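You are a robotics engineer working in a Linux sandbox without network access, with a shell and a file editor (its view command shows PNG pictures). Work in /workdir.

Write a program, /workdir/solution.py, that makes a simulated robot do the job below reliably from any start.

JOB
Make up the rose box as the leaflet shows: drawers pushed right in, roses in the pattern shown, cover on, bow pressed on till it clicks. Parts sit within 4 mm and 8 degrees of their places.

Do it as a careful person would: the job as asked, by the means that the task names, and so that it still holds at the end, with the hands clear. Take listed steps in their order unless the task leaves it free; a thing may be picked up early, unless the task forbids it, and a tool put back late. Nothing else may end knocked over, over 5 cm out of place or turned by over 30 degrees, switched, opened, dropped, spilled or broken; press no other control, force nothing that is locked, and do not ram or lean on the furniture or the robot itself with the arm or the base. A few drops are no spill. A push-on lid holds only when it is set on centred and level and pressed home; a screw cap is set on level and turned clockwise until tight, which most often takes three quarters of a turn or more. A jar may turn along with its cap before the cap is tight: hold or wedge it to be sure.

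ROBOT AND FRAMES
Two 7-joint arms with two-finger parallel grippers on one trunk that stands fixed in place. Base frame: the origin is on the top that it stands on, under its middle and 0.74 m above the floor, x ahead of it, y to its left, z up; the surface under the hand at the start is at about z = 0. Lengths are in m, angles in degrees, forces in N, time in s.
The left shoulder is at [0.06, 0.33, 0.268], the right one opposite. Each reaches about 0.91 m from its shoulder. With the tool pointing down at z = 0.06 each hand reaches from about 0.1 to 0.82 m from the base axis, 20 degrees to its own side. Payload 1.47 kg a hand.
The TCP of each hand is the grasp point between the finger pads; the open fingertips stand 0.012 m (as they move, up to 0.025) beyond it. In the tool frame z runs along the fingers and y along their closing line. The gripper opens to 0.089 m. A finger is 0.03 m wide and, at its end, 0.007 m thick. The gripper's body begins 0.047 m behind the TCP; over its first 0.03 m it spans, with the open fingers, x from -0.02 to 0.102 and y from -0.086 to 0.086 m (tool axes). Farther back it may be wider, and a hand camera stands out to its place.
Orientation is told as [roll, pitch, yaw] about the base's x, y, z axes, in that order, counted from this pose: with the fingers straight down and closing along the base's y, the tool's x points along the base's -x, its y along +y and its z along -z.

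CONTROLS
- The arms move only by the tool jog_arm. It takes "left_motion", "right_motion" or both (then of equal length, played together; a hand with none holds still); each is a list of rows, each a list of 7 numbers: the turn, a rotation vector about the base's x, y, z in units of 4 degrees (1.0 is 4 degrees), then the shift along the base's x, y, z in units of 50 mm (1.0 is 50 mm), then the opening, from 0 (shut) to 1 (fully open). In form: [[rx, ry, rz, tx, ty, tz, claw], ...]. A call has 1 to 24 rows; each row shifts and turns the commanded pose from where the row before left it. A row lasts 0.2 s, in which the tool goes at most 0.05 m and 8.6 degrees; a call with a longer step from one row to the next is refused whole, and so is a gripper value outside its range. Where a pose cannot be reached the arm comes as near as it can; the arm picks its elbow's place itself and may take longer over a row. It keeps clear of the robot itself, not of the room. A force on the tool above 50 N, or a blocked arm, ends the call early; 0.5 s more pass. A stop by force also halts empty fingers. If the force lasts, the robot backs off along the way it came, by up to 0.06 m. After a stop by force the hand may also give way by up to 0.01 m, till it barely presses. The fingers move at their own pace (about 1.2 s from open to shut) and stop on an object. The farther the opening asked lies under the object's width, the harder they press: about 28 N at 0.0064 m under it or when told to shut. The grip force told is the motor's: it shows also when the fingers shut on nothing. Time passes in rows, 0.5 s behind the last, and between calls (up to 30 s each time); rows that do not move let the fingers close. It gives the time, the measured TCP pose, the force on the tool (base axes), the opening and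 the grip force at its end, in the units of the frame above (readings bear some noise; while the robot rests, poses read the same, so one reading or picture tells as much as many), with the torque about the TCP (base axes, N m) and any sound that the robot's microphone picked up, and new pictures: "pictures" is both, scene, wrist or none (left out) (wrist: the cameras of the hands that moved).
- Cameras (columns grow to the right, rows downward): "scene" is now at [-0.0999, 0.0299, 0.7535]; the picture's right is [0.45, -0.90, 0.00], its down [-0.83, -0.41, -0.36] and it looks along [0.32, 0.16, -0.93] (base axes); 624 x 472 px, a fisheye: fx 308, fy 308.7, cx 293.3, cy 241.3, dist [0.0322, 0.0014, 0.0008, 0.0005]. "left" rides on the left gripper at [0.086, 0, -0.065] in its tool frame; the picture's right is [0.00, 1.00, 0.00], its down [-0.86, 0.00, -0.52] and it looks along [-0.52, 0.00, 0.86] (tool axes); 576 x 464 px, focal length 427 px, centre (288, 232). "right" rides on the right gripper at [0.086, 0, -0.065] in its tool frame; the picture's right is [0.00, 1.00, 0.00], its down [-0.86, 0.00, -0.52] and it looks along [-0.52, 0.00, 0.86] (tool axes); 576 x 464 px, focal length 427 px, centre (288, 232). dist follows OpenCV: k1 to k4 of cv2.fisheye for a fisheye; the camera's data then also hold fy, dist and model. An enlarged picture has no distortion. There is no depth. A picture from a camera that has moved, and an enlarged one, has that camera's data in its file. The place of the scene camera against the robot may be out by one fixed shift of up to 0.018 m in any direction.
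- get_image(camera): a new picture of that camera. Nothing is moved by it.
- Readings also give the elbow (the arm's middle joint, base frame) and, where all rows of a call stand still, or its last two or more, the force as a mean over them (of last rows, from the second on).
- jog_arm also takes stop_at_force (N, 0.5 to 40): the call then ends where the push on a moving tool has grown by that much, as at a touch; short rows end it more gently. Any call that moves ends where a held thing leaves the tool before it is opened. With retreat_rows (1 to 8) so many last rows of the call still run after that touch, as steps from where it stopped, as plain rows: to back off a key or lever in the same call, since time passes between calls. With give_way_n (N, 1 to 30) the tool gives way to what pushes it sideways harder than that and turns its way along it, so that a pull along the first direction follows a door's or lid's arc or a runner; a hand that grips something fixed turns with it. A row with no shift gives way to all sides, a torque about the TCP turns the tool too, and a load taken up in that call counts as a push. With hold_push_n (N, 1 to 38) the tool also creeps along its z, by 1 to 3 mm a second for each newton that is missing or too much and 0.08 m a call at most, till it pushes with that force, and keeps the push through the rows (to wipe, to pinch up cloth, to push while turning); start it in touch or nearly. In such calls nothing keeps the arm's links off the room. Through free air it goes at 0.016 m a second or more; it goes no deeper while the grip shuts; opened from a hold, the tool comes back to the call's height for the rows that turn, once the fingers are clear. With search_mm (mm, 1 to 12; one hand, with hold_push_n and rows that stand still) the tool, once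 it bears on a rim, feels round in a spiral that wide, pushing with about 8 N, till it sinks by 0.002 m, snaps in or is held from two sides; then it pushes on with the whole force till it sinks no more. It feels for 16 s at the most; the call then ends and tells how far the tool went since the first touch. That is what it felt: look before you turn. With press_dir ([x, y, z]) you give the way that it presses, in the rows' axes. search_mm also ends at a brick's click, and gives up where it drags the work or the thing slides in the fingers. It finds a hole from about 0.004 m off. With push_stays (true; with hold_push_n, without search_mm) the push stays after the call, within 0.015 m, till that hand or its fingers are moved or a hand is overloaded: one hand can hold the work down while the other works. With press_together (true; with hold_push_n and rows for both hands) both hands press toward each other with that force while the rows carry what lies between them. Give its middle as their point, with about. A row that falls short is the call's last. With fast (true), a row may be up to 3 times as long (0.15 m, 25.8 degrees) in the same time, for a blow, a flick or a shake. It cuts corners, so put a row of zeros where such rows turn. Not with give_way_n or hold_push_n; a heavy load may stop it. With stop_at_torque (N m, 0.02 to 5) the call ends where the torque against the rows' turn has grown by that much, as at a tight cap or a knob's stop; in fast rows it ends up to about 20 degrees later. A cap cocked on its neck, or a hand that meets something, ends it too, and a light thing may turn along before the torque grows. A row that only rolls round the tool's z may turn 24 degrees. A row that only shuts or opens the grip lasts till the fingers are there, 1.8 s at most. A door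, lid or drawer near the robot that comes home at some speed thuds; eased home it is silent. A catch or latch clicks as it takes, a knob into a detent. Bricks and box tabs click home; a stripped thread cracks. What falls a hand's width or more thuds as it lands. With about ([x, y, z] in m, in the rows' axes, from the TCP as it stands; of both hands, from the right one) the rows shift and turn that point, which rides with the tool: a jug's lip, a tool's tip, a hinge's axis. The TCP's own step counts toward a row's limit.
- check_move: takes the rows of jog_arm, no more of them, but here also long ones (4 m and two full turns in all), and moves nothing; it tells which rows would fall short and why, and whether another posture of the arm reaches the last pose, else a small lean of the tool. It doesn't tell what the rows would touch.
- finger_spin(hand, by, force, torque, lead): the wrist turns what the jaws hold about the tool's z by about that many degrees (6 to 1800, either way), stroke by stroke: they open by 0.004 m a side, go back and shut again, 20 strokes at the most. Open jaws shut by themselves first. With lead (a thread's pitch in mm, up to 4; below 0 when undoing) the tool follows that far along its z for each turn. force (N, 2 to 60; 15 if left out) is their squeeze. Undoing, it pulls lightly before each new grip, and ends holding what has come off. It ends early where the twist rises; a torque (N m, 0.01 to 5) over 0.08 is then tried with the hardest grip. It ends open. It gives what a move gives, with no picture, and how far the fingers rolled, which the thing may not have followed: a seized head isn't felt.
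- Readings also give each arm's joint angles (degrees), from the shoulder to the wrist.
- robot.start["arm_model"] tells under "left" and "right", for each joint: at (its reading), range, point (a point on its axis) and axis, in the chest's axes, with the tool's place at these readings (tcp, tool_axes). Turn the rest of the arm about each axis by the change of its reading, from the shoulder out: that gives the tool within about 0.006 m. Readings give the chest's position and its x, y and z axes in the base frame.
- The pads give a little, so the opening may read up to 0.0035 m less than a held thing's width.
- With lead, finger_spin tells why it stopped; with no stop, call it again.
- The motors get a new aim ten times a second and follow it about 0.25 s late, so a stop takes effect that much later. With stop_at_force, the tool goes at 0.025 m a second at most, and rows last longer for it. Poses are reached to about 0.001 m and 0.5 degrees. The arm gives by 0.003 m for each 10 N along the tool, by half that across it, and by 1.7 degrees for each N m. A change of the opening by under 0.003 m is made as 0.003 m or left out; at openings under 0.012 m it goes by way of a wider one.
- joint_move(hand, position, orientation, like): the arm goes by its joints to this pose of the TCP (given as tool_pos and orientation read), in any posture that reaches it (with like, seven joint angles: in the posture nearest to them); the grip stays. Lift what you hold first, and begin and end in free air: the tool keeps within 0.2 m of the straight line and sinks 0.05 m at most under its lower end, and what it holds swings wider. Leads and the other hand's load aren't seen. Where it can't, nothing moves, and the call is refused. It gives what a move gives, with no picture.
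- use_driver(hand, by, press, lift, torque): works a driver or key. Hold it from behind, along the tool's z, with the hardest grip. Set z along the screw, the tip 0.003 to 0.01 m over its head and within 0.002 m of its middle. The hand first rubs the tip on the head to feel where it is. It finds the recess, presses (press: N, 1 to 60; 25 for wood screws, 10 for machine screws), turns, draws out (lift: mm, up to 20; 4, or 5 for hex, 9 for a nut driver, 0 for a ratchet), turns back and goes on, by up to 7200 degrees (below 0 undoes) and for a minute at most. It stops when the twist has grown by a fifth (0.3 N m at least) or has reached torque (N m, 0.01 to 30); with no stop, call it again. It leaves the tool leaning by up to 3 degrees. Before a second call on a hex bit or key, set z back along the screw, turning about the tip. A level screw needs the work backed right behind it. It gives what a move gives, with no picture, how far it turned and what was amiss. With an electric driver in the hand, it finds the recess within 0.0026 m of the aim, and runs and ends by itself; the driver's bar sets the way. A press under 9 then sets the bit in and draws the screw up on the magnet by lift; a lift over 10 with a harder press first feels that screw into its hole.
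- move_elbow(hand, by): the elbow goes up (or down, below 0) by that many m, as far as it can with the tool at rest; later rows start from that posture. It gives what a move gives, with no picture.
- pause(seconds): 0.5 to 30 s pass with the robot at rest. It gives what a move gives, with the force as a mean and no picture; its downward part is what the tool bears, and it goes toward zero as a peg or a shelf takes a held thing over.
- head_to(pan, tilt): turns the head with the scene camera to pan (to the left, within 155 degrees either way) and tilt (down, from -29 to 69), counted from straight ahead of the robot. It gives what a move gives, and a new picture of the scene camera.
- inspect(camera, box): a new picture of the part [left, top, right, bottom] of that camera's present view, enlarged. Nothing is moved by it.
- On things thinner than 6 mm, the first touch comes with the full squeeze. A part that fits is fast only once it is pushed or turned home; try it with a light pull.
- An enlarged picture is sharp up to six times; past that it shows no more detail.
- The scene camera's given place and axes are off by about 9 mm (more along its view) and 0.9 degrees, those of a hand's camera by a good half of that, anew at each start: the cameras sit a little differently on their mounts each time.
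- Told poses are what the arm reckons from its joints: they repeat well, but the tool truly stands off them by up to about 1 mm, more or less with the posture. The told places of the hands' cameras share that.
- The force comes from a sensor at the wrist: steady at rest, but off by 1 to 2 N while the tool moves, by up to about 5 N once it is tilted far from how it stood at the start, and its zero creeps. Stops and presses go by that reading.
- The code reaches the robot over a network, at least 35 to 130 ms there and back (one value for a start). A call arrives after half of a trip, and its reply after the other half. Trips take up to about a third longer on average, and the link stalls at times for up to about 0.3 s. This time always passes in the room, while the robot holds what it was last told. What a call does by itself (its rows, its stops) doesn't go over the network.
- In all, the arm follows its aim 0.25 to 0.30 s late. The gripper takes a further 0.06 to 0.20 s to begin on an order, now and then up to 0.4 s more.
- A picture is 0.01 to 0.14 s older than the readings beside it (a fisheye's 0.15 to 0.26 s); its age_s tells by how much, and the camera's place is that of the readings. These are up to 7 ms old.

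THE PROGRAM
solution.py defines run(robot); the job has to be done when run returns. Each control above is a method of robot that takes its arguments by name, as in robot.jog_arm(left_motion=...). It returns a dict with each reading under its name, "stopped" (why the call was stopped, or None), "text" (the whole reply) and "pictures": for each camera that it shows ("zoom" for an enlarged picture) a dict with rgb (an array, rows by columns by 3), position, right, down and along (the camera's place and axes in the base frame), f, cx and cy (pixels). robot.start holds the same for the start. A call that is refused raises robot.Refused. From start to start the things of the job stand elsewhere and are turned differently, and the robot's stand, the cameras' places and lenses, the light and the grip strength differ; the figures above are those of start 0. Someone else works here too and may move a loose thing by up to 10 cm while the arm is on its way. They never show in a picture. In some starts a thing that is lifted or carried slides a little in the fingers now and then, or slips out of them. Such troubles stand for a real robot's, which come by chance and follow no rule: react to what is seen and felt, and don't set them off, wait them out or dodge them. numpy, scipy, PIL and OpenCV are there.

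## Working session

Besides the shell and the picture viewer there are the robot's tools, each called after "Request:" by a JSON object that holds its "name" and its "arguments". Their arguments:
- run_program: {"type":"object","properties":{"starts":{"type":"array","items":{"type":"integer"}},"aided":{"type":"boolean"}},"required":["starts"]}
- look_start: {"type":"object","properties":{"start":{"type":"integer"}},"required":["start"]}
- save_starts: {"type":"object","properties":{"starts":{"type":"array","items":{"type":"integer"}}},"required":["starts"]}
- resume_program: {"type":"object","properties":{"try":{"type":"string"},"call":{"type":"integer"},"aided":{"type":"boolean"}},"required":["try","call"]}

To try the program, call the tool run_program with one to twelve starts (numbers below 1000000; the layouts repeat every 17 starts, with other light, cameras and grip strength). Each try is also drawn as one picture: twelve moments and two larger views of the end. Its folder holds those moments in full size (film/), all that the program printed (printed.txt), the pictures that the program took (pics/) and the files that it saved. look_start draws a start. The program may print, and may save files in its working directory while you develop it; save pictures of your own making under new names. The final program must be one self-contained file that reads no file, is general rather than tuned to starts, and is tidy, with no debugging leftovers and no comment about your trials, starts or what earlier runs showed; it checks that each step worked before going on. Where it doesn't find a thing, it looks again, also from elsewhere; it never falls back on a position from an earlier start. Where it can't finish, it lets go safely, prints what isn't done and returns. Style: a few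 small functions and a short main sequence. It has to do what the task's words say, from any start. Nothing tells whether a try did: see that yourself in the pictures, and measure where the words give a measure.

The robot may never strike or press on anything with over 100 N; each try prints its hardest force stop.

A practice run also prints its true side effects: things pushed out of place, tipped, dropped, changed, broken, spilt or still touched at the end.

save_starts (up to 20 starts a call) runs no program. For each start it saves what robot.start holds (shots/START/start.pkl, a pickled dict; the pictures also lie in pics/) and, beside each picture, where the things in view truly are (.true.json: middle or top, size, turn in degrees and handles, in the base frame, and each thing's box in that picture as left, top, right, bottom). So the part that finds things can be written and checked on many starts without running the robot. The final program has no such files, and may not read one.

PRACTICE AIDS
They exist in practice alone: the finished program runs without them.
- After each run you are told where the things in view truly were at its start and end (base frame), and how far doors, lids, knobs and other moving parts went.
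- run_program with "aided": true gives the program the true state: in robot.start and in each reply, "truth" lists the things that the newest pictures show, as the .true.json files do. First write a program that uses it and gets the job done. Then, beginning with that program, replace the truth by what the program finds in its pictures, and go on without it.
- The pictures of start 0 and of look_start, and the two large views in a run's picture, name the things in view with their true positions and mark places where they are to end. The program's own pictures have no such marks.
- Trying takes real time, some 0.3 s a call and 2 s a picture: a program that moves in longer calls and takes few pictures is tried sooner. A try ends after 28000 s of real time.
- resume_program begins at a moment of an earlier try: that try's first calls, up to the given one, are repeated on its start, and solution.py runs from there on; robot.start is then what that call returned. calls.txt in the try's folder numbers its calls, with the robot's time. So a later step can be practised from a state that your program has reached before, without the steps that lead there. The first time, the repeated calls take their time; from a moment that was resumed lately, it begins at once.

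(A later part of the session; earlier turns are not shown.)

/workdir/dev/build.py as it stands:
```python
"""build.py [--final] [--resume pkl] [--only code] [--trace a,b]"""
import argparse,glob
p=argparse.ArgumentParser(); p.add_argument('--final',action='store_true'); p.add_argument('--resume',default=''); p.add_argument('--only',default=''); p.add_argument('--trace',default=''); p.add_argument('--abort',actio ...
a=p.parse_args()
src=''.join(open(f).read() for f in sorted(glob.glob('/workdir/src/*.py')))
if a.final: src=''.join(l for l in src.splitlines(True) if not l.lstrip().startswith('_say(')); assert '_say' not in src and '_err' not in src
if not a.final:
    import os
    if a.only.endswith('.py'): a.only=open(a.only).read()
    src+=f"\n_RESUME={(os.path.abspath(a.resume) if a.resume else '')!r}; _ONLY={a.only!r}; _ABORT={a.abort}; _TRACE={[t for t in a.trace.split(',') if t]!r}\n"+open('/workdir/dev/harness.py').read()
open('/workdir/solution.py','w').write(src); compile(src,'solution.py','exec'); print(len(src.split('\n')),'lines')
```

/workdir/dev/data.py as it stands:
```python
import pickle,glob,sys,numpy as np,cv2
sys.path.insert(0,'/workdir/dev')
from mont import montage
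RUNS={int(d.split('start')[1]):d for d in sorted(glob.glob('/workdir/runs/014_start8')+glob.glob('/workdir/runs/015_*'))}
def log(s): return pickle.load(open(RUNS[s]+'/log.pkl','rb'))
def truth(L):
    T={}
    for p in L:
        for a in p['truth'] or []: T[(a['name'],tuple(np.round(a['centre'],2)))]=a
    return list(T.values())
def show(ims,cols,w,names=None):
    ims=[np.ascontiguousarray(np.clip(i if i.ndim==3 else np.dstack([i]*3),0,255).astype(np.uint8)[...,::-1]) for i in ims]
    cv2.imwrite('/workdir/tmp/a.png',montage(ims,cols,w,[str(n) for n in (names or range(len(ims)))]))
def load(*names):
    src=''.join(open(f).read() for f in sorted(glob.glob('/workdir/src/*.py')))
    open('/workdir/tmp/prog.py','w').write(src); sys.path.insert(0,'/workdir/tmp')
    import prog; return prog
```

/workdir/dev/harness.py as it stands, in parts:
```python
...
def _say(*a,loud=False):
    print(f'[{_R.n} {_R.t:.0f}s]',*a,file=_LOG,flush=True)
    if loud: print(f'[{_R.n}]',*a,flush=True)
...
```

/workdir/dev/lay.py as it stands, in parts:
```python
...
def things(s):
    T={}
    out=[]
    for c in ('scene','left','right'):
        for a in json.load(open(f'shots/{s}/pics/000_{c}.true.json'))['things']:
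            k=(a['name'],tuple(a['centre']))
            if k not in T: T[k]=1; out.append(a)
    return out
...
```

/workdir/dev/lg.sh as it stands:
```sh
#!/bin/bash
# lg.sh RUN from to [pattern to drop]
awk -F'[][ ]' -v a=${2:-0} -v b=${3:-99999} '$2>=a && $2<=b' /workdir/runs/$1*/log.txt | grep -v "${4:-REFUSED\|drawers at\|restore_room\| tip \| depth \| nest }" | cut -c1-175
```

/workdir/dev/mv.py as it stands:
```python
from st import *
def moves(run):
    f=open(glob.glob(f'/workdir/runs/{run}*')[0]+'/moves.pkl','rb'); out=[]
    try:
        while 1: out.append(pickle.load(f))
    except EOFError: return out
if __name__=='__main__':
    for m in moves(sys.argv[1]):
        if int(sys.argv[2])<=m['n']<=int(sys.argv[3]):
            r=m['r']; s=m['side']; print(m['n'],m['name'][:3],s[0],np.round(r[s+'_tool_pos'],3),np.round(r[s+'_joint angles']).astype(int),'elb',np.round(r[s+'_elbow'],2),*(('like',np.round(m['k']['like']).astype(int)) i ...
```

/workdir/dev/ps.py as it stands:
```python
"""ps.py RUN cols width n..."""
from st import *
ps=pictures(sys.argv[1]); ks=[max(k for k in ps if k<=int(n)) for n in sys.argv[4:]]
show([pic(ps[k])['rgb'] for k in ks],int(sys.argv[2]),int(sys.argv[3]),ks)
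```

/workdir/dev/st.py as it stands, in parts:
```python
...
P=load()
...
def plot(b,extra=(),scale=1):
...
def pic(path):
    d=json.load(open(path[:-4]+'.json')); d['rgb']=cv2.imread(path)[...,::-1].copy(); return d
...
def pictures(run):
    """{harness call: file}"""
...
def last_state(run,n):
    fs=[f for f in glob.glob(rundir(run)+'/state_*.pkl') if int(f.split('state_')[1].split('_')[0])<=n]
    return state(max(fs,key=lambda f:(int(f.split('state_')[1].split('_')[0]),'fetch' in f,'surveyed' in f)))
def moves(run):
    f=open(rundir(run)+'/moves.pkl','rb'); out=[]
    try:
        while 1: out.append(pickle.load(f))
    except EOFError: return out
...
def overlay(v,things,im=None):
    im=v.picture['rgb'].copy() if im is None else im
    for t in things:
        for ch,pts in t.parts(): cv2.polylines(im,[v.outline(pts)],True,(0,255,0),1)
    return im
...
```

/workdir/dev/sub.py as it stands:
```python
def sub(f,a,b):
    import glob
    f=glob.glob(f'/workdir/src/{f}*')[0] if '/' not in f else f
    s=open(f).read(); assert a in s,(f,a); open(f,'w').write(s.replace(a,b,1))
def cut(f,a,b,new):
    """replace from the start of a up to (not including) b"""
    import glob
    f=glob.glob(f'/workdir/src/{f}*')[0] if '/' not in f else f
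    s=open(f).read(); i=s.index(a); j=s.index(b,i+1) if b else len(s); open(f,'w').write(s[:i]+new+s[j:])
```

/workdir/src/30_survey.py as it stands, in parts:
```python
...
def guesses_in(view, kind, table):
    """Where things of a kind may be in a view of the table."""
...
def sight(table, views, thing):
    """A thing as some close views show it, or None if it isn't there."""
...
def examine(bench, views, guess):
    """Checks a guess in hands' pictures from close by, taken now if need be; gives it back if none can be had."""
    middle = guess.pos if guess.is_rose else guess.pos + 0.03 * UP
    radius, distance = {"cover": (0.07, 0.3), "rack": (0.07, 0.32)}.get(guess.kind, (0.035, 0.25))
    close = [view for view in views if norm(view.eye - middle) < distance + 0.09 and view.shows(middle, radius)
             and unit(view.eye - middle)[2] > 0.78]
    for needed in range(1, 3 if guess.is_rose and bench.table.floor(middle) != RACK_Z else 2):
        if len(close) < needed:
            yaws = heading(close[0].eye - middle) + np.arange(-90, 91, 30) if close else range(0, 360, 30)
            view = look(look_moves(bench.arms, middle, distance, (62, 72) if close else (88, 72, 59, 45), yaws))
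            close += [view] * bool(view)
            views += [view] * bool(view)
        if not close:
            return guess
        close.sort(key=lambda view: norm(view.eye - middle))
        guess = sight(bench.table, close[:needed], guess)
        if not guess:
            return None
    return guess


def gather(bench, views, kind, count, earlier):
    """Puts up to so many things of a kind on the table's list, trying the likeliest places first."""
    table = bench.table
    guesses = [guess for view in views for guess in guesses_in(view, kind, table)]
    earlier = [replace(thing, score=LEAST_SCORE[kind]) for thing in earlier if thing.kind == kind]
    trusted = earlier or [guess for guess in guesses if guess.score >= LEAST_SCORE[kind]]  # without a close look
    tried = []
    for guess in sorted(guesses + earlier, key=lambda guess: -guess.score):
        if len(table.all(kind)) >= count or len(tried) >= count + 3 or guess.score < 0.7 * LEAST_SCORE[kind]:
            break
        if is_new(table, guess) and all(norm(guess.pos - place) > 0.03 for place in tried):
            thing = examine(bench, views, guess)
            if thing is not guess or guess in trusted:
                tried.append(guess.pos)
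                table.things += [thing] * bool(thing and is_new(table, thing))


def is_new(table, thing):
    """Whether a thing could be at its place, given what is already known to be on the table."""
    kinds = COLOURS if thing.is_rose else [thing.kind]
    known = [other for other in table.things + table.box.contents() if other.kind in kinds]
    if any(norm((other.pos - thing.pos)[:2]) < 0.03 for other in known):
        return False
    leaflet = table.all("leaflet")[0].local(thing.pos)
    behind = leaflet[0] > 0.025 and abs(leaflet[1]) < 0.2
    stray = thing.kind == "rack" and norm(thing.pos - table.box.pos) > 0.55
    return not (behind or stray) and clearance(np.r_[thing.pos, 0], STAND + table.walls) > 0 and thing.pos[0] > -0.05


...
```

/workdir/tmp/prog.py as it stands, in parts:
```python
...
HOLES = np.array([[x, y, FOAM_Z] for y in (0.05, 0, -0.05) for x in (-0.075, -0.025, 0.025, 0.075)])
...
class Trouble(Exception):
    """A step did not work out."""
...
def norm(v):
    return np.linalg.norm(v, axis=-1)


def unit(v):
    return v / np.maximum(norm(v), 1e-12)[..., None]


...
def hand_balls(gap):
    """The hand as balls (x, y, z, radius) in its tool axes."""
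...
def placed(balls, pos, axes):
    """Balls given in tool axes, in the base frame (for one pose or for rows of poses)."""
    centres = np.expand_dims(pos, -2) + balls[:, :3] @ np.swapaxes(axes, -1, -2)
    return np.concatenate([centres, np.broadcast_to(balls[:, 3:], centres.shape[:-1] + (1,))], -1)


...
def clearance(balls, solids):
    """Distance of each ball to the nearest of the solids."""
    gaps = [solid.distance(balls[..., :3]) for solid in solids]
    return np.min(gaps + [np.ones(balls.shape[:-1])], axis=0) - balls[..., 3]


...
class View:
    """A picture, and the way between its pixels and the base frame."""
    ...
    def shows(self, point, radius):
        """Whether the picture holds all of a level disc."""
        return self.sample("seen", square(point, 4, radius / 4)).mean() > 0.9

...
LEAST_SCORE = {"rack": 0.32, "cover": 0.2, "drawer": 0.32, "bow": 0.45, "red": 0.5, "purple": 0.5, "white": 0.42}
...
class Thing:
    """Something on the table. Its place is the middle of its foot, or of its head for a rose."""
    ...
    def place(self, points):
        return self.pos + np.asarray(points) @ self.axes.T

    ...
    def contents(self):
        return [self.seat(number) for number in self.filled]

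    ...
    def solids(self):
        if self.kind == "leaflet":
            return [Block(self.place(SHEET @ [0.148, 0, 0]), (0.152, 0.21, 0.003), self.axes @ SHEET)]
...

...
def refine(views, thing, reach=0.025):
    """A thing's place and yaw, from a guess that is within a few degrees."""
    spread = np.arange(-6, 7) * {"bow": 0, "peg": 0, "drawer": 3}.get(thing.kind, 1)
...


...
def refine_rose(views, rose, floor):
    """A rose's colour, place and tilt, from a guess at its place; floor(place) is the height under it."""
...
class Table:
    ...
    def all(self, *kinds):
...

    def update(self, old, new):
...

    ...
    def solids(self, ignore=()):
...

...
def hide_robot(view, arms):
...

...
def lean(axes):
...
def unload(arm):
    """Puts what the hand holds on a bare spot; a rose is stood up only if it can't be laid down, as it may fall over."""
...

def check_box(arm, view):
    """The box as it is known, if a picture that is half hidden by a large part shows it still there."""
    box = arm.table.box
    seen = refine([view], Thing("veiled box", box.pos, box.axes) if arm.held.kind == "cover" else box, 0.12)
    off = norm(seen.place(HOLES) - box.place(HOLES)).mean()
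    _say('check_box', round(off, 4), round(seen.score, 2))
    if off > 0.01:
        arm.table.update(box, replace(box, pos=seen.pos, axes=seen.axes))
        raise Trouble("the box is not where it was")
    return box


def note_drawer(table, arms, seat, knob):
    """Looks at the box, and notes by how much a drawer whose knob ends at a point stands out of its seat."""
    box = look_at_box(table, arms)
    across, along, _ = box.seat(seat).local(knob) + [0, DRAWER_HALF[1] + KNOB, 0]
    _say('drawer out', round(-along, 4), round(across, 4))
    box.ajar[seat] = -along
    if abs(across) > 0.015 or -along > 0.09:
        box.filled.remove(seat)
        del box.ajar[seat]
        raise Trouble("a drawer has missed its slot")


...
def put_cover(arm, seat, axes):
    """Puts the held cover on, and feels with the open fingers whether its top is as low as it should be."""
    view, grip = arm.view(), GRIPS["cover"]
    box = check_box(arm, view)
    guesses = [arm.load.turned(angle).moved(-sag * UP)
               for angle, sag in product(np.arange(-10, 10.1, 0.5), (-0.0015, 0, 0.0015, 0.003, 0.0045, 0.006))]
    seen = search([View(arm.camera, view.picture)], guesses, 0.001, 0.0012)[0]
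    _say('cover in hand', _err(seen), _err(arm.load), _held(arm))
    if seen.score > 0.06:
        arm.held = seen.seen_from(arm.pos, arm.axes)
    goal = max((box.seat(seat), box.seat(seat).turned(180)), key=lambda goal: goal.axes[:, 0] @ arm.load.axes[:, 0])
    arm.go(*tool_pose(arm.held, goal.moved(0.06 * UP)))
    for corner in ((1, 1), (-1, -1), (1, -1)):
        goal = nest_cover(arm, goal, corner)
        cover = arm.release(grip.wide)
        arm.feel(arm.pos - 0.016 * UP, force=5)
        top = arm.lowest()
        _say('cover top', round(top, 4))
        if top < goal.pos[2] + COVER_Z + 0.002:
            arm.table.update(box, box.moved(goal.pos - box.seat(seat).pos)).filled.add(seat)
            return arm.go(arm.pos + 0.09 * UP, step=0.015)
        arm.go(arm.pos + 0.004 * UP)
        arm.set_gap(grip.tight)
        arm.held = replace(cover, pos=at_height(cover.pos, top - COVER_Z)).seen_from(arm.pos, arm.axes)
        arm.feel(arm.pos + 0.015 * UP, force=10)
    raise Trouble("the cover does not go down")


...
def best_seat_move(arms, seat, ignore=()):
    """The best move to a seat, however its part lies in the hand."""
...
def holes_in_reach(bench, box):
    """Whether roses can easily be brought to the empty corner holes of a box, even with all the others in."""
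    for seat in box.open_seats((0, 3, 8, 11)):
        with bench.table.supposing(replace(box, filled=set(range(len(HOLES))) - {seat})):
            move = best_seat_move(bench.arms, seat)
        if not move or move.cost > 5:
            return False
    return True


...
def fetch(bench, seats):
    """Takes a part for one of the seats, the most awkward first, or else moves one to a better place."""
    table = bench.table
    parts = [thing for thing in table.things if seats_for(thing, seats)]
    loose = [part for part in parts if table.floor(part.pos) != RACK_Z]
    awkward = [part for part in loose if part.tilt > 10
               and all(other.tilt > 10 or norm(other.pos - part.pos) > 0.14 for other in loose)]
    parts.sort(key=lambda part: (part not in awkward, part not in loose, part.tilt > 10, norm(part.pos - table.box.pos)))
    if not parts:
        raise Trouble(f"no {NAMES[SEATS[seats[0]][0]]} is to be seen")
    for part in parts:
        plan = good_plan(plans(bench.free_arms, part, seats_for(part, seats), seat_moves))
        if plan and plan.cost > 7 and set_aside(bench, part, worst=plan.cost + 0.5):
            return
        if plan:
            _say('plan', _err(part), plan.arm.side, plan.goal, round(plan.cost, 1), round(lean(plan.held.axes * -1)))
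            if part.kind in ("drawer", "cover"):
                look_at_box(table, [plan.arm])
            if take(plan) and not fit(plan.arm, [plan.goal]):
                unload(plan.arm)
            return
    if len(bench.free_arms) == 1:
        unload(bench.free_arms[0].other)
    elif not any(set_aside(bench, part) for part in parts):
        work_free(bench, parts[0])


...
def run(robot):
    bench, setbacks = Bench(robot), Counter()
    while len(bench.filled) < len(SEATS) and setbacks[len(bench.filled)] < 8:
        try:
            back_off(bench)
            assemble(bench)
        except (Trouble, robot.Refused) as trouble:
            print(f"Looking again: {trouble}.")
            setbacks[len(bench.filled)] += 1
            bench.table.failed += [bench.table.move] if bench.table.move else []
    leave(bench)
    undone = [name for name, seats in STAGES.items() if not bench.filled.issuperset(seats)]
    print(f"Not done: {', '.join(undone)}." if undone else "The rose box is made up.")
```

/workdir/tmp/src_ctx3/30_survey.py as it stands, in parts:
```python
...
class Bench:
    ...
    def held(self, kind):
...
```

View /workdir/tmp/b.png

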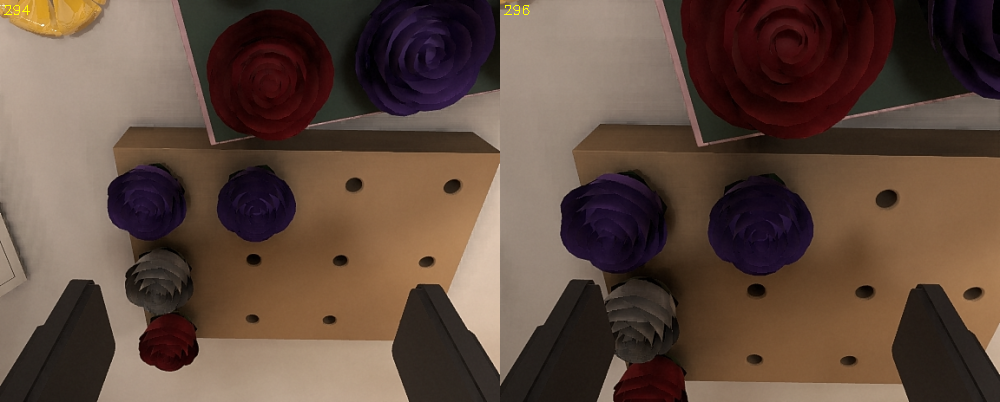

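```bash
cd /workdir/dev && cat > k35.py <<'E'
from st import *
np.set_printoptions(suppress=True,linewidth=170,precision=3)
for d in sorted(glob.glob('/workdir/runs/03[5-9]*')+glob.glob('/workdir/runs/040*')):
    run=d.split('/')[-1]; log=open(d+'/log.txt').read()
    for m in re.finditer(r'hover (\S+\(.*?\)\S* \S+).*\n(?:.*text.*\n)*\[(\d+) \d+s\] TROUBLE the fingers met something above a [rwp]',log):
        n=int(m.group(2)); print(run,m.group(1))
        b=last_state(run,n-1)
        for mv in moves(run):
            if n-2<=mv['n']<=n and mv['r']['stopped']:
                s=mv['side']; r=mv['r']; b.arms[0].readings.update(r); arm=[a for a in b.arms if a.side==s][0]
                print('   ',mv['n'],arm.pos,'F',np.array(r[s+'_ft_force'])@arm.axes,'T',np.array(r[s+'_ft_torque'])@arm.axes)
        hand=P.placed(P.hand_balls(arm.gap),arm.pos,arm.axes)
        out=[]
        for th in b.table.things:
            c=P.clearance(hand,th.solids()); 
            if c.min()<0.02: out.append((th.kind,round(float(c.min()),4),P.hand_balls(arm.gap)[c.argmin()][:3].round(3).tolist()))
        print('    lean',round(P.lean(arm.axes)),out)
E
timeout 560 python3 k35.py
```

```text
035_start12 purple(0.307,0.092,0.053 y0 s0.92)<1.0,-2.6 t0>
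    206 [0.306 0.093 0.078] F [-0.2 -0.1 -0.3] T [-0.    0.04  0.01]
    207 [0.308 0.093 0.078] F [-0.3   -0.201 -1.5  ] T [0.03 0.05 0.  ]
    lean 0 [('purple', 0.0034, [0.0, -0.028, 0.02]), ('purple', 0.0055, [0.0, 0.028, 0.02])]
035_start6 red(0.531,0.235,0.019 y154 t168 s0.62)<-0.7,0.8 t160>
    408 [0.538 0.243 0.051] F [ 0.664 -0.722  0.632] T [-0.119 -0.106 -0.018]
    409 [0.539 0.243 0.05 ] F [ 0.411 -0.84   0.161] T [-0.153 -0.063 -0.013]
    lean 31 [('red', -0.0032, [0.012, -0.028, 0.02]), ('leaflet', 0.012, [0.012, 0.028, 0.02])]
035_start7 purple(0.365,0.496,0.053 y0 s0.94)<0.7,1.2 t0>
    291 [0.365 0.497 0.08 ] F [-0.     0.199 -0.101] T [ 0.01 -0.01  0.01]
    292 [0.365 0.496 0.078] F [-0.198  0.301  0.199] T [ 0.04  0.03 -0.  ]
    lean 0 [('box', 0.0191, [0.012, -0.028, 0.02]), ('purple', 0.0038, [0.0, 0.028, 0.02]), ('purple', 0.0062, [0.0, -0.028, 0.02])]
037_start33 red(0.495,-0.100,0.019 y-80 t80 s0.90)<0.7,-0.7 t80>
    348 [ 0.502 -0.116  0.043] F [0.124 0.353 0.015] T [ 0.124  0.037 -0.026]
    349 [ 0.502 -0.116  0.039] F [0.466 0.206 0.01 ] T [ 0.122 -0.007 -0.029]
    350 [ 0.502 -0.116  0.039] F [ 2.091 -1.132 -0.799] T [-0.012 -0.105 -0.143]
    lean 60 [('leaflet', 0.0014, [0.0, 0.055, -0.055]), ('red', -0.0113, [-0.012, -0.028, 0.02])]
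038_start20 purple(0.365,0.094,0.053 y0 s0.92)<1.0,-1.4 t0>
    242 [0.365 0.094 0.08 ] F [-0.001  0.199 -0.3  ] T [ 0.02  0.02 -0.01]
    243 [0.366 0.094 0.079] F [-0.301  0.199 -0.299] T [ 0.02  0.05 -0.01]
    244 [0.365 0.093 0.078] F [-0.299  0.102  0.001] T [ 0.02  0.04 -0.  ]
    lean 0 [('purple', 0.0051, [0.0, -0.028, 0.02]), ('purple', 0.0069, [0.0, 0.028, 0.02])]
038_start23 red(0.509,0.082,0.019 y128 t180 s0.87)<-0.1,-1.2 t180>
    439 [0.514 0.068 0.045] F [ 0.875 -0.851 -0.361] T [-0.107 -0.064 -0.034]
    440 [0.514 0.068 0.045] F [ 0.229  0.002 -0.193] T [ 0.008 -0.038  0.01 ]
    lean 50 [('rack', 0.0167, [0.012, -0.028, 0.02]), ('red', -0.0006, [-0.012, -0.028, 0.02]), ('leaflet', 0.0083, [0.0, 0.055, -0.055])]
038_start29 red(0.307,0.210,0.053 y0 s0.92)<0.9,-1.4 t0>
    199 [0.306 0.209 0.079] F [-0.601 -0.3    0.399] T [-0.05  0.09 -0.01]
    200 [0.306 0.209 0.078] F [-0.7   -0.401  0.299] T [-0.06  0.1  -0.  ]
    201 [0.307 0.209 0.079] F [-0.7   -0.201  0.299] T [-0.03  0.1  -0.01]
    lean 0 [('red', 0.0042, [0.0, -0.028, 0.02]), ('red', 0.0058, [0.0, 0.028, 0.02])]
039_start42 purple(0.423,0.332,0.019 y84 t80 s0.76)<-0.7,-0.2 t80>
    211 [0.429 0.343 0.071] F [1.243 0.061 0.377] T [ 0.013 -0.157 -0.031]
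    212 [0.429 0.343 0.071] F [0.808 0.032 0.276] T [ 0.012 -0.09  -0.007]
    lean 42 [('box', 0.0127, [-0.009, 0.031, 0.001]), ('purple', 0.0052, [-0.012, -0.028, 0.02])]
040_start41 purple(0.366,0.497,0.053 y0 s0.98)<2.1,2.2 t0>
    298 [0.366 0.497 0.08 ] F [-0.501 -0.2    0.298] T [-0.03  0.09 -0.03]
    299 [0.366 0.497 0.079] F [-0.5   -0.301  0.098] T [-0.04  0.08 -0.02]
    300 [0.367 0.497 0.079] F [-0.196  0.197 -0.802] T [-0.02  0.05 -0.03]
    lean 0 [('purple', 0.0047, [0.0, 0.028, 0.02]), ('purple', 0.0061, [0.0, -0.028, 0.02])]
040_start58 purple(0.365,0.495,0.053 y0 s0.97)<0.1,0.4 t0>
    308 [0.366 0.496 0.08 ] F [-0.8    0.199  0.201] T [0.02 0.11 0.  ]
    309 [0.366 0.496 0.079] F [-0.5    1.507 -1.995] T [0.13 0.13 0.01]
    310 [0.365 0.496 0.078] F [-0.5    0.297  0.801] T [0.03 0.07 0.  ]
    lean 0 [('purple', 0.007, [0.0, -0.028, 0.02]), ('purple', 0.0056, [0.0, -0.028, 0.02])]
```

```bash
cd /workdir/dev && cat > k36.py <<'E'
from st import *
np.set_printoptions(suppress=True,linewidth=170,precision=3)
rows=[]
for d in sorted(glob.glob('/workdir/runs/03[5-9]*')+glob.glob('/workdir/runs/040*')):
    run=d.split('/')[-1]; log=open(d+'/log.txt').read(); ms=moves(run)
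    for m in re.finditer(r'\[(\d+) \d+s\] hover [rwp]\w+\((\S+?),(\S+?),0\.053 .*\n(?:.*text.*\n)*(.*)',log):
        n=int(m.group(1)); bad='met something' in m.group(4)
        b=last_state(run,n-1); seq=[mv for mv in ms if n<mv['n']<=n+4]
        b.arms[0].readings.update(seq[0]['r']); s=seq[0]['side']; arm=[a for a in b.arms if a.side==s][0]
        if P.lean(arm.axes)>5: continue
        roses=[p.pos for p in b.table.box.contents() if p.is_rose]
        if not roses: continue
        loc=(np.array(roses)-arm.pos)@arm.axes
        near=loc[P.norm(loc[:,:2]).argmin(),:2]
        if bad:
            r0=seq[0]['r']; print(run,n,'nearest planted',near,[((np.array(mv['r'][s+'_ft_force'])-r0[s+'_ft_force'])@arm.axes).round(1).tolist()+((np.array(mv['r'][s+'_ft_torque'])-r0[s+'_ft_torque'])@arm.axes).round(2).tolist() for mv in seq[1:] if mv['r']['stopped']])
        elif P.norm(near)<0.12: rows.append(near)
rows=np.array(rows); print(rows[np.argsort(P.norm(rows))].round(3).tolist())
E
timeout 560 python3 k36.py
```

```text
035_start12 204 nearest planted [-0.101  0.067] [[-0.1, -0.3, 0.0, -0.04, 0.02, 0.01], [-0.2, -0.4, -1.2, -0.01, 0.03, -0.0]]
035_start7 289 nearest planted [0.068 0.002] [[0.2, -0.1, -0.1, -0.03, -0.03, 0.01], [0.0, 0.0, 0.2, 0.0, 0.01, -0.0]]
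038_start20 240 nearest planted [-0.096  0.001] [[0.1, 0.2, -0.5, 0.02, 0.01, -0.0], [-0.2, 0.2, -0.5, 0.02, 0.04, -0.0], [-0.2, 0.1, -0.2, 0.02, 0.03, 0.01]]
038_start29 197 nearest planted [-0.217  0.068] [[0.1, 0.1, 0.3, 0.01, -0.01, 0.0], [-0.0, 0.0, 0.2, -0.0, 0.0, 0.01], [-0.0, 0.2, 0.2, 0.03, 0.0, 0.0]]
040_start41 296 nearest planted [0.078 0.003] [[-0.2, 0.2, 0.1, 0.03, 0.03, 0.0], [-0.2, 0.1, -0.1, 0.02, 0.02, 0.01], [0.1, 0.6, -1.0, 0.04, -0.01, 0.0]]
040_start58 306 nearest planted [0.083 0.004] [[-0.1, -0.3, -0.2, -0.06, 0.01, 0.0], [0.2, 1.0, -2.4, 0.05, 0.03, 0.01], [0.2, -0.2, 0.4, -0.05, -0.03, -0.0]]
[[-0.058, -0.007], [-0.069, -0.021], [0.068, -0.032], [-0.037, -0.069], [0.016, -0.079], [0.035, -0.072], [-0.06, 0.056], [-0.064, 0.052], [0.075, -0.037], [-0.064, 0.055], [-0.072, 0.055], [0.066, -0.065], [0.08, 0.048], [-0.021, 0.092], [-0.056, 0.076], [-0.082, 0.049], [0.078, 0.056], [0.068, 0.07], [-0.024, 0.096], [-0.018, 0.098], [-0.086, 0.05], [-0.093, 0.041], [0.059, 0.085], [0.06, 0.084], [0.043, -0.094], [-0.103, 0.01], [0.047, -0.093], [0.061, 0.085], [0.039, 0.098], [-0.108, 0.011], [-0.107, 0.016], [0.015, 0.109], [0.102, -0.042], [0.086, 0.069], [0.057, -0.096], [-0.105, 0.037], [0.029, -0.108], [0.106, -0.039], [0.055, 0.099], [-0.107, -0.041], [0.026, -0.111], [0.109, -0.038], [-0.093, 0.069], [0.088, 0.076], [0.101, -0.058], [0.107, 0.049], [0.11, 0.044]]
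```

```bash
cd /workdir/dev && python3 mv.py 040_start59 355 360; python3 mv.py 040_start59 507 513; ./lg.sh 040_start59 541 560; grep -n "restore \[" ../runs/040*/log.txt | cut -c1-120; python3 - <<'E'
from st import *
ps=pictures('040_start59'); print([k for k in ps if 360<k<435])
b=last_state('040_start59',355); show([plot(b)[30:130,30:140]],1,500,['355'])
E
cp ../tmp/a.png ../tmp/b.png; python3 ps.py 040_start59 4 300 364 366 368 370 372 374 376 378
```

```text
356 joi l [0.422 0.271 0.134] [-32  -1  41 132   1  63   2] elb [0.11 0.32 0.56] like [-33  -1  42 132   1  63   2] 
357 jog l [0.422 0.27  0.134] [-32  -1  41 132   1  63   2] elb [0.11 0.32 0.56] [ 0.5  0.2 -0.7] 0.0 
358 jog l [0.423 0.271 0.087] [-31   6  40 135  -4  55   6] elb [0.14 0.34 0.56] [0.2 0.4 0.5] 0.0 STOP
359 jog l [0.423 0.271 0.087] [-31   6  40 135  -4  55   6] elb [0.14 0.34 0.56] [0.1 0.3 0.8] 0.0 STOP
360 jog l [0.422 0.27  0.2  ] [-31  -8  38 126   5  74  -1] elb [0.08 0.3  0.56] [ 0.6  0.3 -0.7] 0.0 
508 joi l [0.428 0.27  0.131] [  6  13   2 117   1  80   2] elb [0.18 0.32 0.54] like [  8  13   0 117   1  80   2] 
509 jog l [0.428 0.27  0.131] [  6  13   2 117   1  80   2] elb [0.18 0.32 0.54] [ 1.2  0.7 -1.9] 0.0 
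510 jog l [0.427 0.269 0.081] [  7  18   2 119   1  73   2] elb [0.2  0.31 0.53] [ 1.3  0.6 -1.8] 0.0 STOP
511 jog l [0.427 0.271 0.031] [  7  24   2 120   1  66   2] elb [0.22 0.31 0.52] [ 1.1  0.6 -1.8] 0.0 
512 jog l [0.436 0.362 0.031] [  0  24  -3 120  -4  65  -6] elb [0.23 0.33 0.51] [ 1.3  0.6 -1.8] 0.0 
513 jog l [0.437 0.362 0.199] [  0   8  -3 111  -4  90  -7] elb [0.16 0.33 0.55] [ 1.4  0.7 -1.7] 0.0 
[541 963s] surveyed walls [0.71, 0.85, 2.0] missing {} real 985s
[541 963s] == fetch [8] real 988 cpu 193
[541 963s] plan purple(0.439,0.414,0.019 y72 t80 s0.63)<-0.3,-0.4 t80> left 8 5.0 140
[546 973s] hover purple(0.439,0.414,0.019 y72 t80 s0.65)<-0.5,0.1 t80> [-0.0009 -0.0022  0.    ] 0.79
[559 995s] planted 0.9 0.88 0.0
[559 995s] == fetch [14] real 1014 cpu 195
[559 995s] plan cover(0.151,-0.510,0.000 y90 s0.31)<0.7,-0.5 0.0> right 14 4.9 166
../runs/040_start25/log.txt:54:[304 594s] restore [0.03  0.074 0.   ] [0.042 0.099 0.   ]
../runs/040_start39/log.txt:21:[155 275s] restore [-0.18   0.002  0.   ] [-0.18   0.002  0.   ]
../runs/040_start59/log.txt:21:[143 289s] restore [ 0.001 -0.011  0.   ] [0.014 0.002 0.   ]
../runs/040_start76/log.txt:21:[147 297s] restore [ 0.003 -0.011  0.   ] [0.015 0.002 0.   ]
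[364, 365, 366, 367, 370, 374, 377, 380, 382, 384, 387, 390, 393, 397, 400, 403, 405, 408, 410, 413, 414, 415, 416, 418, 420, 423, 426, 428, 430, 432, 434]
```

View /workdir/tmp/a.png

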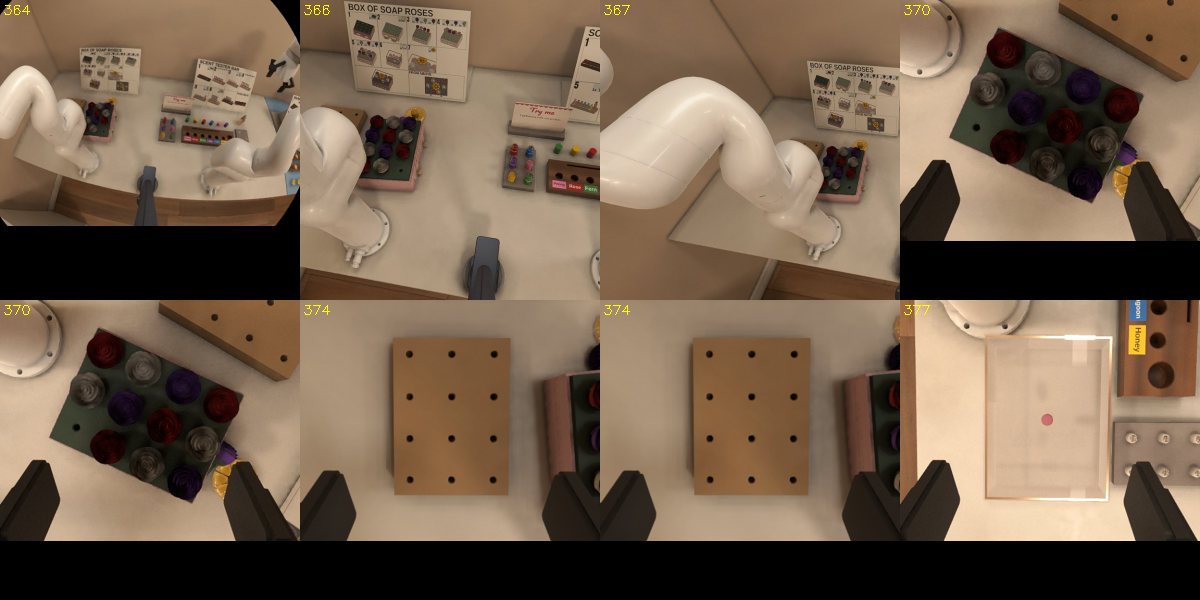

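```bash
cd /workdir/dev && grep -n "white" ../runs/040_start58/surveys.txt | head -5 | cut -c1-900; python3 - <<'E'
from st import *
run='040_start58'; ps=pictures(run); b=last_state(run,60)
th=min(b.table.things,key=lambda t:P.norm(t.pos[:2]-[0.431,-0.207])); print(th.kind,th.pos,th.score)
ims=[];ns=[]
for k in ps:
    if ('left' in ps[k] or 'right' in ps[k]) and (k<60 or 283<k<287):
        arm=[a for a in b.arms if a.side in ps[k]][0]; v=P.View(arm.camera,pic(ps[k]))
        if v.shows(th.pos,0.03): ims.append(overlay(v,[th])); ns.append(k)
show(ims,3,400,ns)
E
```

```text
1:box(0.297,0.343,0.000 y10 s0.85)<0.6,-1.1 -0.7> rack(0.338,0.553,0.000 y-91 s0.42)<3.3,0.3 -0.6> cover(0.226,0.107,0.000 y-10 s0.54)<0.9,-0.9 -1.0> drawer(0.485,0.237,0.000 y169 s0.67)<0.3,-0.8 -0.6> drawer(0.427,0.077,0.000 y-174 s0.65)<0.8,-0.5 -0.2> bow(0.475,0.384,0.000 y0 s0.68)<-0.1,-0.4> purple(0.306,0.495,0.053 y0 s1.01)<0.5,0.1 t0> purple(0.065,0.439,0.046 y0 s0.97)<0.6,0.1 t0> purple(0.365,0.495,0.053 y0 s1.00)<0.6,-0.3 t0> purple(0.423,0.494,0.053 y0 s0.96)<1.4,-0.6 t0> red(0.307,0.611,0.053 y0 s0.98)<1.3,-0.3 t0> red(0.273,0.694,0.046 y0 s0.87)<0.9,0.7 t0> red(0.424,0.610,0.053 y0 s0.95)<1.9,-1.2 t0> red(0.418,0.690,0.046 y0 s0.86)<1.5,-0.4 t0> white(0.364,0.551,0.053 y0 s0.84)<0.4,-1.6 t0> white(0.306,0.552,0.053 y0 s0.82)<-0.4,-0.7 t0> white(0.088,0.514,0.046 y0 s0.83)<1.3,-0.6 t0> white(0.431,-0.207,0.019 y-30 t80 s0.52)<-3.4,-695.1 t0> leaflet(0.558,0.393,0.000 y1 s0.43
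2:box(0.295,0.351,0.000 y10 s0.82)<1.3,-1.0 -0.4> rack(0.338,0.554,0.000 y-90 s0.51)<2.8,0.8 -0.4> cover(0.170,0.069,0.000 y-45 s0.57)<0.9,-0.6 -0.6> bow(0.475,0.383,0.000 y0 s0.66)<0.1,-0.6> purple(0.423,0.494,0.053 y0 s0.90)<0.8,-1.2 t0> purple(0.365,0.494,0.053 y0 s0.96)<0.5,-0.9 t0> red(0.424,0.610,0.053 y0 s0.88)<2.1,-0.5 t0> white(0.425,0.553,0.053 y0 s0.65)<2.7,0.3 t0> leaflet(0.555,0.392,0.000 y0 s0.44)
3:box(0.295,0.351,0.000 y10 s0.83)<1.1,-1.2 -0.4> rack(0.339,0.554,0.000 y-90 s0.48)<3.7,0.6 -0.4> cover(0.170,0.070,0.000 y-45 s0.56)<0.7,-0.4 -0.6> bow(0.475,0.384,0.000 y0 s0.69)<-0.0,-0.5> purple(0.366,0.494,0.053 y0 s0.97)<1.1,-0.9 t0> purple(0.425,0.494,0.053 y0 s0.89)<0.6,-1.4 t0> red(0.425,0.611,0.053 y0 s0.89)<2.7,-0.4 t0> white(0.425,0.553,0.053 y0 s0.67)<3.1,0.3 t0> leaflet(0.555,0.393,0.000 y0 s0.45)
white [ 0.43120429 -0.207343    0.019     ] 0.5151273645553139
```

View /workdir/tmp/a.png

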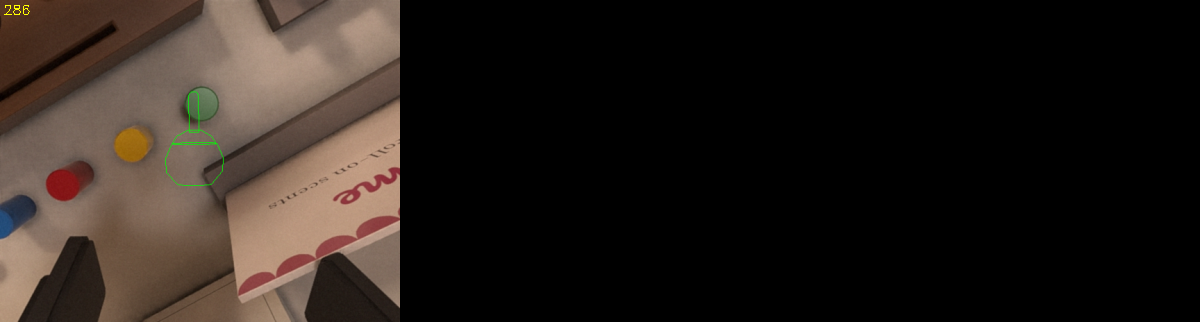

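```bash
cd /workdir/dev && python3 - <<'E'
from st import *
run='040_start59'; ps=pictures(run); b=last_state(run,355); ms=moves(run)
th=min(b.table.things,key=lambda t:P.norm(t.pos[:2]-[0.423,0.333])); print(th.kind,th.pos,th.score)
ims=[];ns=[]
for k in ps:
    if ('left' in ps[k] or 'right' in ps[k]) and 368<k<435:
        for m in ms:
            if m['n']<=k: b.arms[0].readings.update(m['r'])
        arm=[a for a in b.arms if a.side in ps[k]][0]; v=P.View(arm.camera,pic(ps[k])); P.hide_robot(v,b.arms)
        if v.shows(th.pos,0.035):
            s=P.refine_rose([v],th,b.table.floor); print(k,round(P.norm(v.eye-th.pos),2),P.unit(v.eye-th.pos).round(2),s.kind,s.pos.round(3),round(s.score,2))
            ims.append(overlay(v,[th])); ns.append(k)
show(ims,4,300,ns)
E
```

```text
purple [0.42267827 0.33252362 0.019     ] 0.7509004274883374
380 0.26 [ 0.18 -0.14  0.97] purple [0.423 0.333 0.019] 0.79
382 0.3 [-0.45  0.03  0.89] purple [0.421 0.33  0.019] 0.17
410 0.43 [0.37 0.3  0.88] purple [0.422 0.333 0.019] 0.75
418 0.35 [-0.37 -0.05  0.93] purple [0.421 0.331 0.019] 0.36
426 0.26 [ 0.17 -0.14  0.98] purple [0.423 0.333 0.019] 0.8
428 0.29 [-0.29  0.23  0.93] purple [0.42  0.331 0.019] 0.53
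430 0.26 [0.1  0.34 0.94] purple [0.422 0.332 0.019] 0.73
434 0.28 [-0.11 -0.51  0.85] purple [0.423 0.333 0.019] 0.75
```

View /workdir/tmp/a.png

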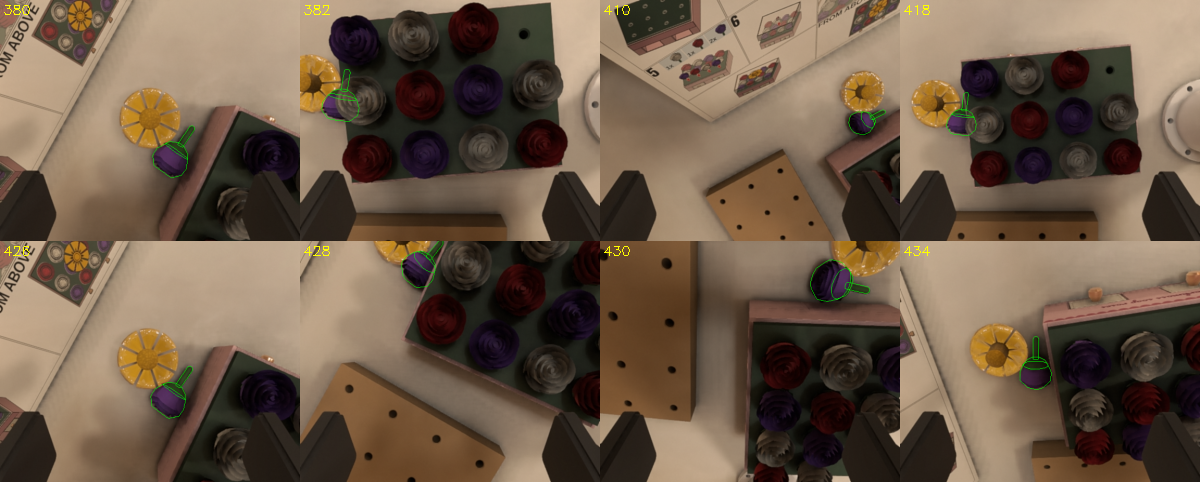

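```bash
cd /workdir/dev && cat > ed.py <<'E'
from sub import *
sub('30','''        guess = sight(bench.table, close[:needed], guess)
        if not guess:
            return None
    return guess
''','''        sure = needed > 1 and guess.score > 0.7  # something may stand in the way of the second picture
        guess = sight(bench.table, close[:needed], guess) or (guess if sure else None)
        if not guess:
            return None
    return guess
''')
cut('30','def gather','def is_new','''def gather(bench, views, kind, count, earlier, last_try):
    """Puts up to so many things of a kind on the table's list, trying the likeliest places first.

    A new guess that can't be looked at from close by counts only at the last try, when there is no better one.
    """
    def add(thing):
        if thing and thing.score >= LEAST_SCORE[kind] and len(table.all(kind)) < count and is_new(table, thing):
            table.things.append(thing)

    table, tried, unchecked = bench.table, [], []
    guesses = [guess for view in views for guess in guesses_in(view, kind, table)]
    earlier = [replace(thing, score=LEAST_SCORE[kind]) for thing in earlier if thing.kind == kind]
    for guess in sorted(guesses + earlier, key=lambda guess: -guess.score):
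        if len(table.all(kind)) >= count or len(tried) >= count + 3 or guess.score < 0.7 * LEAST_SCORE[kind]:
            break
        if is_new(table, guess) and all(norm(guess.pos - place) > 0.03 for place in tried):
            thing = examine(bench, views, guess)
            if thing is guess and guess not in earlier:
                unchecked.append(guess)
            else:
                tried.append(guess.pos)
                add(thing)
    for guess in unchecked * last_try:
        add(guess)


''')
sub('30','gather(bench, views, kind, count, earlier)\n    align','gather(bench, views, kind, count, earlier, thorough)\n    align')
cut('50','def check_box','def note_drawer','''def check_box(arm, view):
    """The box as it is known, unless a picture that is half hidden by a large part clearly shows it elsewhere."""
    box = arm.table.box
    model = Thing("veiled box", box.pos, box.axes) if arm.held.kind == "cover" else box
    here, seen = refine([view], model, 0.006), refine([view], model, 0.12)
    _say('check_box', round(norm(seen.place(HOLES) - box.place(HOLES)).mean(), 4), round(seen.score, 2), round(here.score, 2))
    if seen.score > here.score + 0.08:
        arm.table.update(box, replace(box, pos=seen.pos, axes=seen.axes))
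        raise Trouble("the box is not where it was")
    return box


''')
sub('50','COVER_Z + 0.002:','COVER_Z + 0.003:')
sub('60','move.cost > 5:','move.cost > 7:')
sub('60','Whether roses can easily be brought','Whether roses can be brought')
sub('90','''    if len(bench.free_arms) == 1:
        unload(bench.free_arms[0].other)
''','''    if len(bench.free_arms) == 1:
        unload(bench.free_arms[0].other)
    elif not any(best_seat_move(bench.arms, seat) for seat in seats):
        raise Trouble("a seat in the box is out of reach")
''')
sub('90','setbacks[len(bench.filled)] < 8','setbacks[len(bench.filled)] < 12')
E
python3 ed.py && python3 build.py --abort && grep -n "table.things +=\|earlier, first" ../src/30_survey.py; sed -n 1,200p harness.py
```

```text
2328 lines
219:    table, earlier, first = bench.table, bench.table.things, not bench.table.known.any()


# ================================================================ dev harness
import pickle as _pk, time as _time, os as _os, traceback as _tb
class _Proxy:
    def __init__(s, robot): s._r=robot; s.n=0; s.start=robot.start; s.Refused=robot.Refused; s.truth={}; s.t=0; s.texts=[]; s._note(robot.start)
    def _note(s,r):
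        s.last=r.get('truth') or getattr(s,'__dict__').get('last',[])
        for a in r.get('truth') or []:
            s.truth={k:v for k,v in s.truth.items() if not (v['name']==a['name'] and (a['name'] not in('soap rose','soap drawer') or norm(np.subtract(v['centre'],a['centre']))<0.02))}
            s.truth[id(a)]=a
        s.t=r.get('time',s.t)
    def __getattr__(s,name):
        f=getattr(s._r,name)
        def g(**k):
            s.n+=1
            try: r=f(**k)
            except s.Refused as e: _say('REFUSED',name,k.get('hand'),np.round(k.get('position',0),2),np.round(k.get('like',0)),str(e)[:60]); raise
            if r.get('pictures') and name in('get_image','inspect','head_to'): open('shots.txt','a').write(f'{s.n} ')
            s._note(r); side=k.get('hand') or ('left' if 'left_motion' in k else 'right' if 'right_motion' in k else None)
            if side:
                _pk.dump(dict(n=s.n,name=name,side=side,k=k,r={a:b for a,b in r.items() if a not in('pictures','text','truth')}),_MOVES); _MOVES.flush()
            for l in r['text'].split('\n'):
                if l.startswith(('left_','right_','chest','head','time','stops so far','hardest press')) or 'changed by as much' in l or 'picture' in l or not l.strip() or l.startswith('taken') or 'of its own' in l or 'joints allow' in l: continue
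                _say('   text:',l[:160],loud='leant' in l or 'limit' in l)
            if _ABORT and ('leant' in r['text'] or 'blocked' in r['text']): raise SystemExit
            return r
        return g
_R=None; _T0=_time.time()
_LOG=open('log.txt','w'); _MOVES=open('moves.pkl','wb')
def _say(*a,loud=False):
    print(f'[{_R.n} {_R.t:.0f}s]',*a,file=_LOG,flush=True)
    if loud: print(f'[{_R.n}]',*a,flush=True)
_NAME={'box':'rose box','drawer':'soap drawer','cover':'clear cover','bow':'dotted bow','rack':'rose carrier'}
def _err(t):
    s=f'{t.kind}({t.pos[0]:.3f},{t.pos[1]:.3f},{t.pos[2]:.3f} y{t.yaw:.0f}'+(f' t{t.tilt:.0f}' if t.tilt>1 else '')+f' s{t.score:.2f})'
    c=[a for a in _R.truth.values() if _NAME.get(t.kind,'soap rose' if t.is_rose else '')==a['name']]
    if not c: return s
    pos=t.place([0,-0.0065,0]) if t.kind=='drawer' else t.place([0,0,-0.0148]) if t.is_rose else t.pos
    a=min(c,key=lambda a:norm(a['centre'][:2]-pos[:2])); d=(pos[:2]-a['centre'][:2])*1000
    y='' if t.kind=='bow' else f" t{a['tilt']}" if t.is_rose else f" {wrap(t.yaw-a['yaw'],180 if t.kind in('cover','rack') else 360):.1f}"
    return s+f'<{d[0]:.1f},{d[1]:.1f}{y}>'
def _held(arm):
    t=arm.load; c=[a for a in _R.last if _NAME.get(t.kind,'soap rose')==a['name']]
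    if not c: return ''
    a=min(c,key=lambda a:norm(a['centre']-t.pos)); return f"true {(1000*(a['centre']-arm.pos)@arm.axes).round(1)} t{a.get('tilt')} dyaw {wrap(a['yaw']-t.yaw,180):.1f}"
def _fmt(a):
    if isinstance(a,Thing): return _err(a)
    if isinstance(a,Arm): return a.side
    if isinstance(a,Move): return f'Move({a.arm.side} c{a.cost:.1f} {a.poses[-1][0].round(3)} lean{np.degrees(np.arccos(-a.poses[-1][1][2,2])):.0f})'
    if isinstance(a,(list,tuple)): return '['+' '.join(_fmt(b) for b in a)+']'
    if isinstance(a,np.ndarray): return str(a.round(4))
    if isinstance(a,float): return f'{a:.4f}'
    if isinstance(a,dict): return '{%d}'%len(a)
    if isinstance(a,(int,str,bool,type(None))): return str(a)
    return ''
def _trace(name):
    if name not in globals(): return
    f=globals()[name]
    def g(*a,**k):
        r=f(*a,**k); _say(name,*[_fmt(b) for b in a if not isinstance(b,(list,Table))],'->',_fmt(r)); return r
    globals()[name]=g
_ti=Trouble.__init__
def _tinit(s,*a):
    _ti(s,*a); _say('TROUBLE',*a,'|',' < '.join(f'{f.name}:{f.lineno}' for f in _tb.extract_stack()[-2:-6:-1] if f.name!='g'))
Trouble.__init__=_tinit
def _save(bench,tag):
    r=bench.robot; rd=bench.arms[0].readings; rd.pop('pictures',None)
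    for o in (bench,*bench.arms): o.robot=None
    _pk.dump(_plain(bench),open(f'state_{r.n}_{tag}.pkl','wb'))
    for o in (bench,*bench.arms): o.robot=r
import sys as _sys, types as _ty
def _plain(b):
    m=_sys.modules.setdefault('prog',_ty.ModuleType('prog'))
    for c in (Bench,Table,Arm,Camera,Thing,Block,Move): c.__module__='prog'; setattr(m,c.__name__,c)
    return b
def _drawers():
    b=[a for a in _R.last if a['name']=='rose box']
    if b:
        B=Thing('box',np.array(b[0]['centre']),turn('Z',b[0]['yaw'])); d=[B.local(np.array(a['centre'])) for a in _R.last if a['name']=='soap drawer']
        d=[round(float(1000*(p[1]+0.0375)),1) for p in d if abs(p[0])<0.06 and abs(p[1])<0.07]
        if d: _say('drawers at',d)
def _checkpoint(name):
    if name not in globals(): return
    f=globals()[name]
    def g(bench,*a,**k):
        _say(f'== {name}',*[_fmt(b) for b in a],f'real {_time.time()-_T0:.0f} cpu {_time.process_time():.0f}'); _save(bench,name); _drawers(); return f(bench,*a,**k)
    globals()[name]=g
_survey=survey
def survey(bench):
    _save(bench,'survey'); _survey(bench); t=bench.table
    _say('surveyed walls',[round(float(abs(w.centre).max()-2),2) for w in t.walls],'missing',{k:n-len(t.all(k)) for k,n in wanted(bench).items() if n!=len(t.all(k))},f'real {_time.time()-_T0:.0f}s')
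    open('surveys.txt','a').write(' '.join(_err(x) for x in t.things)+'\n'); _save(bench,'surveyed')
for _n in _TRACE: _trace(_n)
for _n in ('fetch','make_room','restore_room'): _checkpoint(_n)
_run=run if 'run' in globals() else None
def run(robot):
    global _R, Bench, survey
    _R=_Proxy(robot)
    if _RESUME:
        _plain(None); b=_pk.load(open(_RESUME,'rb')); _R.n=int(_RESUME.split('state_')[1].split('_')[0])
        for o in (b,*b.arms): o.robot=_R
        for w in b.table.walls[:0]: pass
        b.arms[0].readings.update({k:v for k,v in robot.start.items() if k!='pictures'})
        init=Bench.__init__; Bench.__init__=lambda s,r: s.__dict__.update(b.__dict__)
        real=survey
        def survey(bench):
            global survey
            survey=real
            if 'survey.pkl' in _RESUME: real(bench)
    if _ONLY: exec(_ONLY,{**globals(),'bench':Bench(_R)})
    else:
        try: _run(_R)
        except SystemExit: pass
    _say(f'END real {_time.time()-_T0:.0f}s cpu {_time.process_time():.0f}s',loud=True)
```

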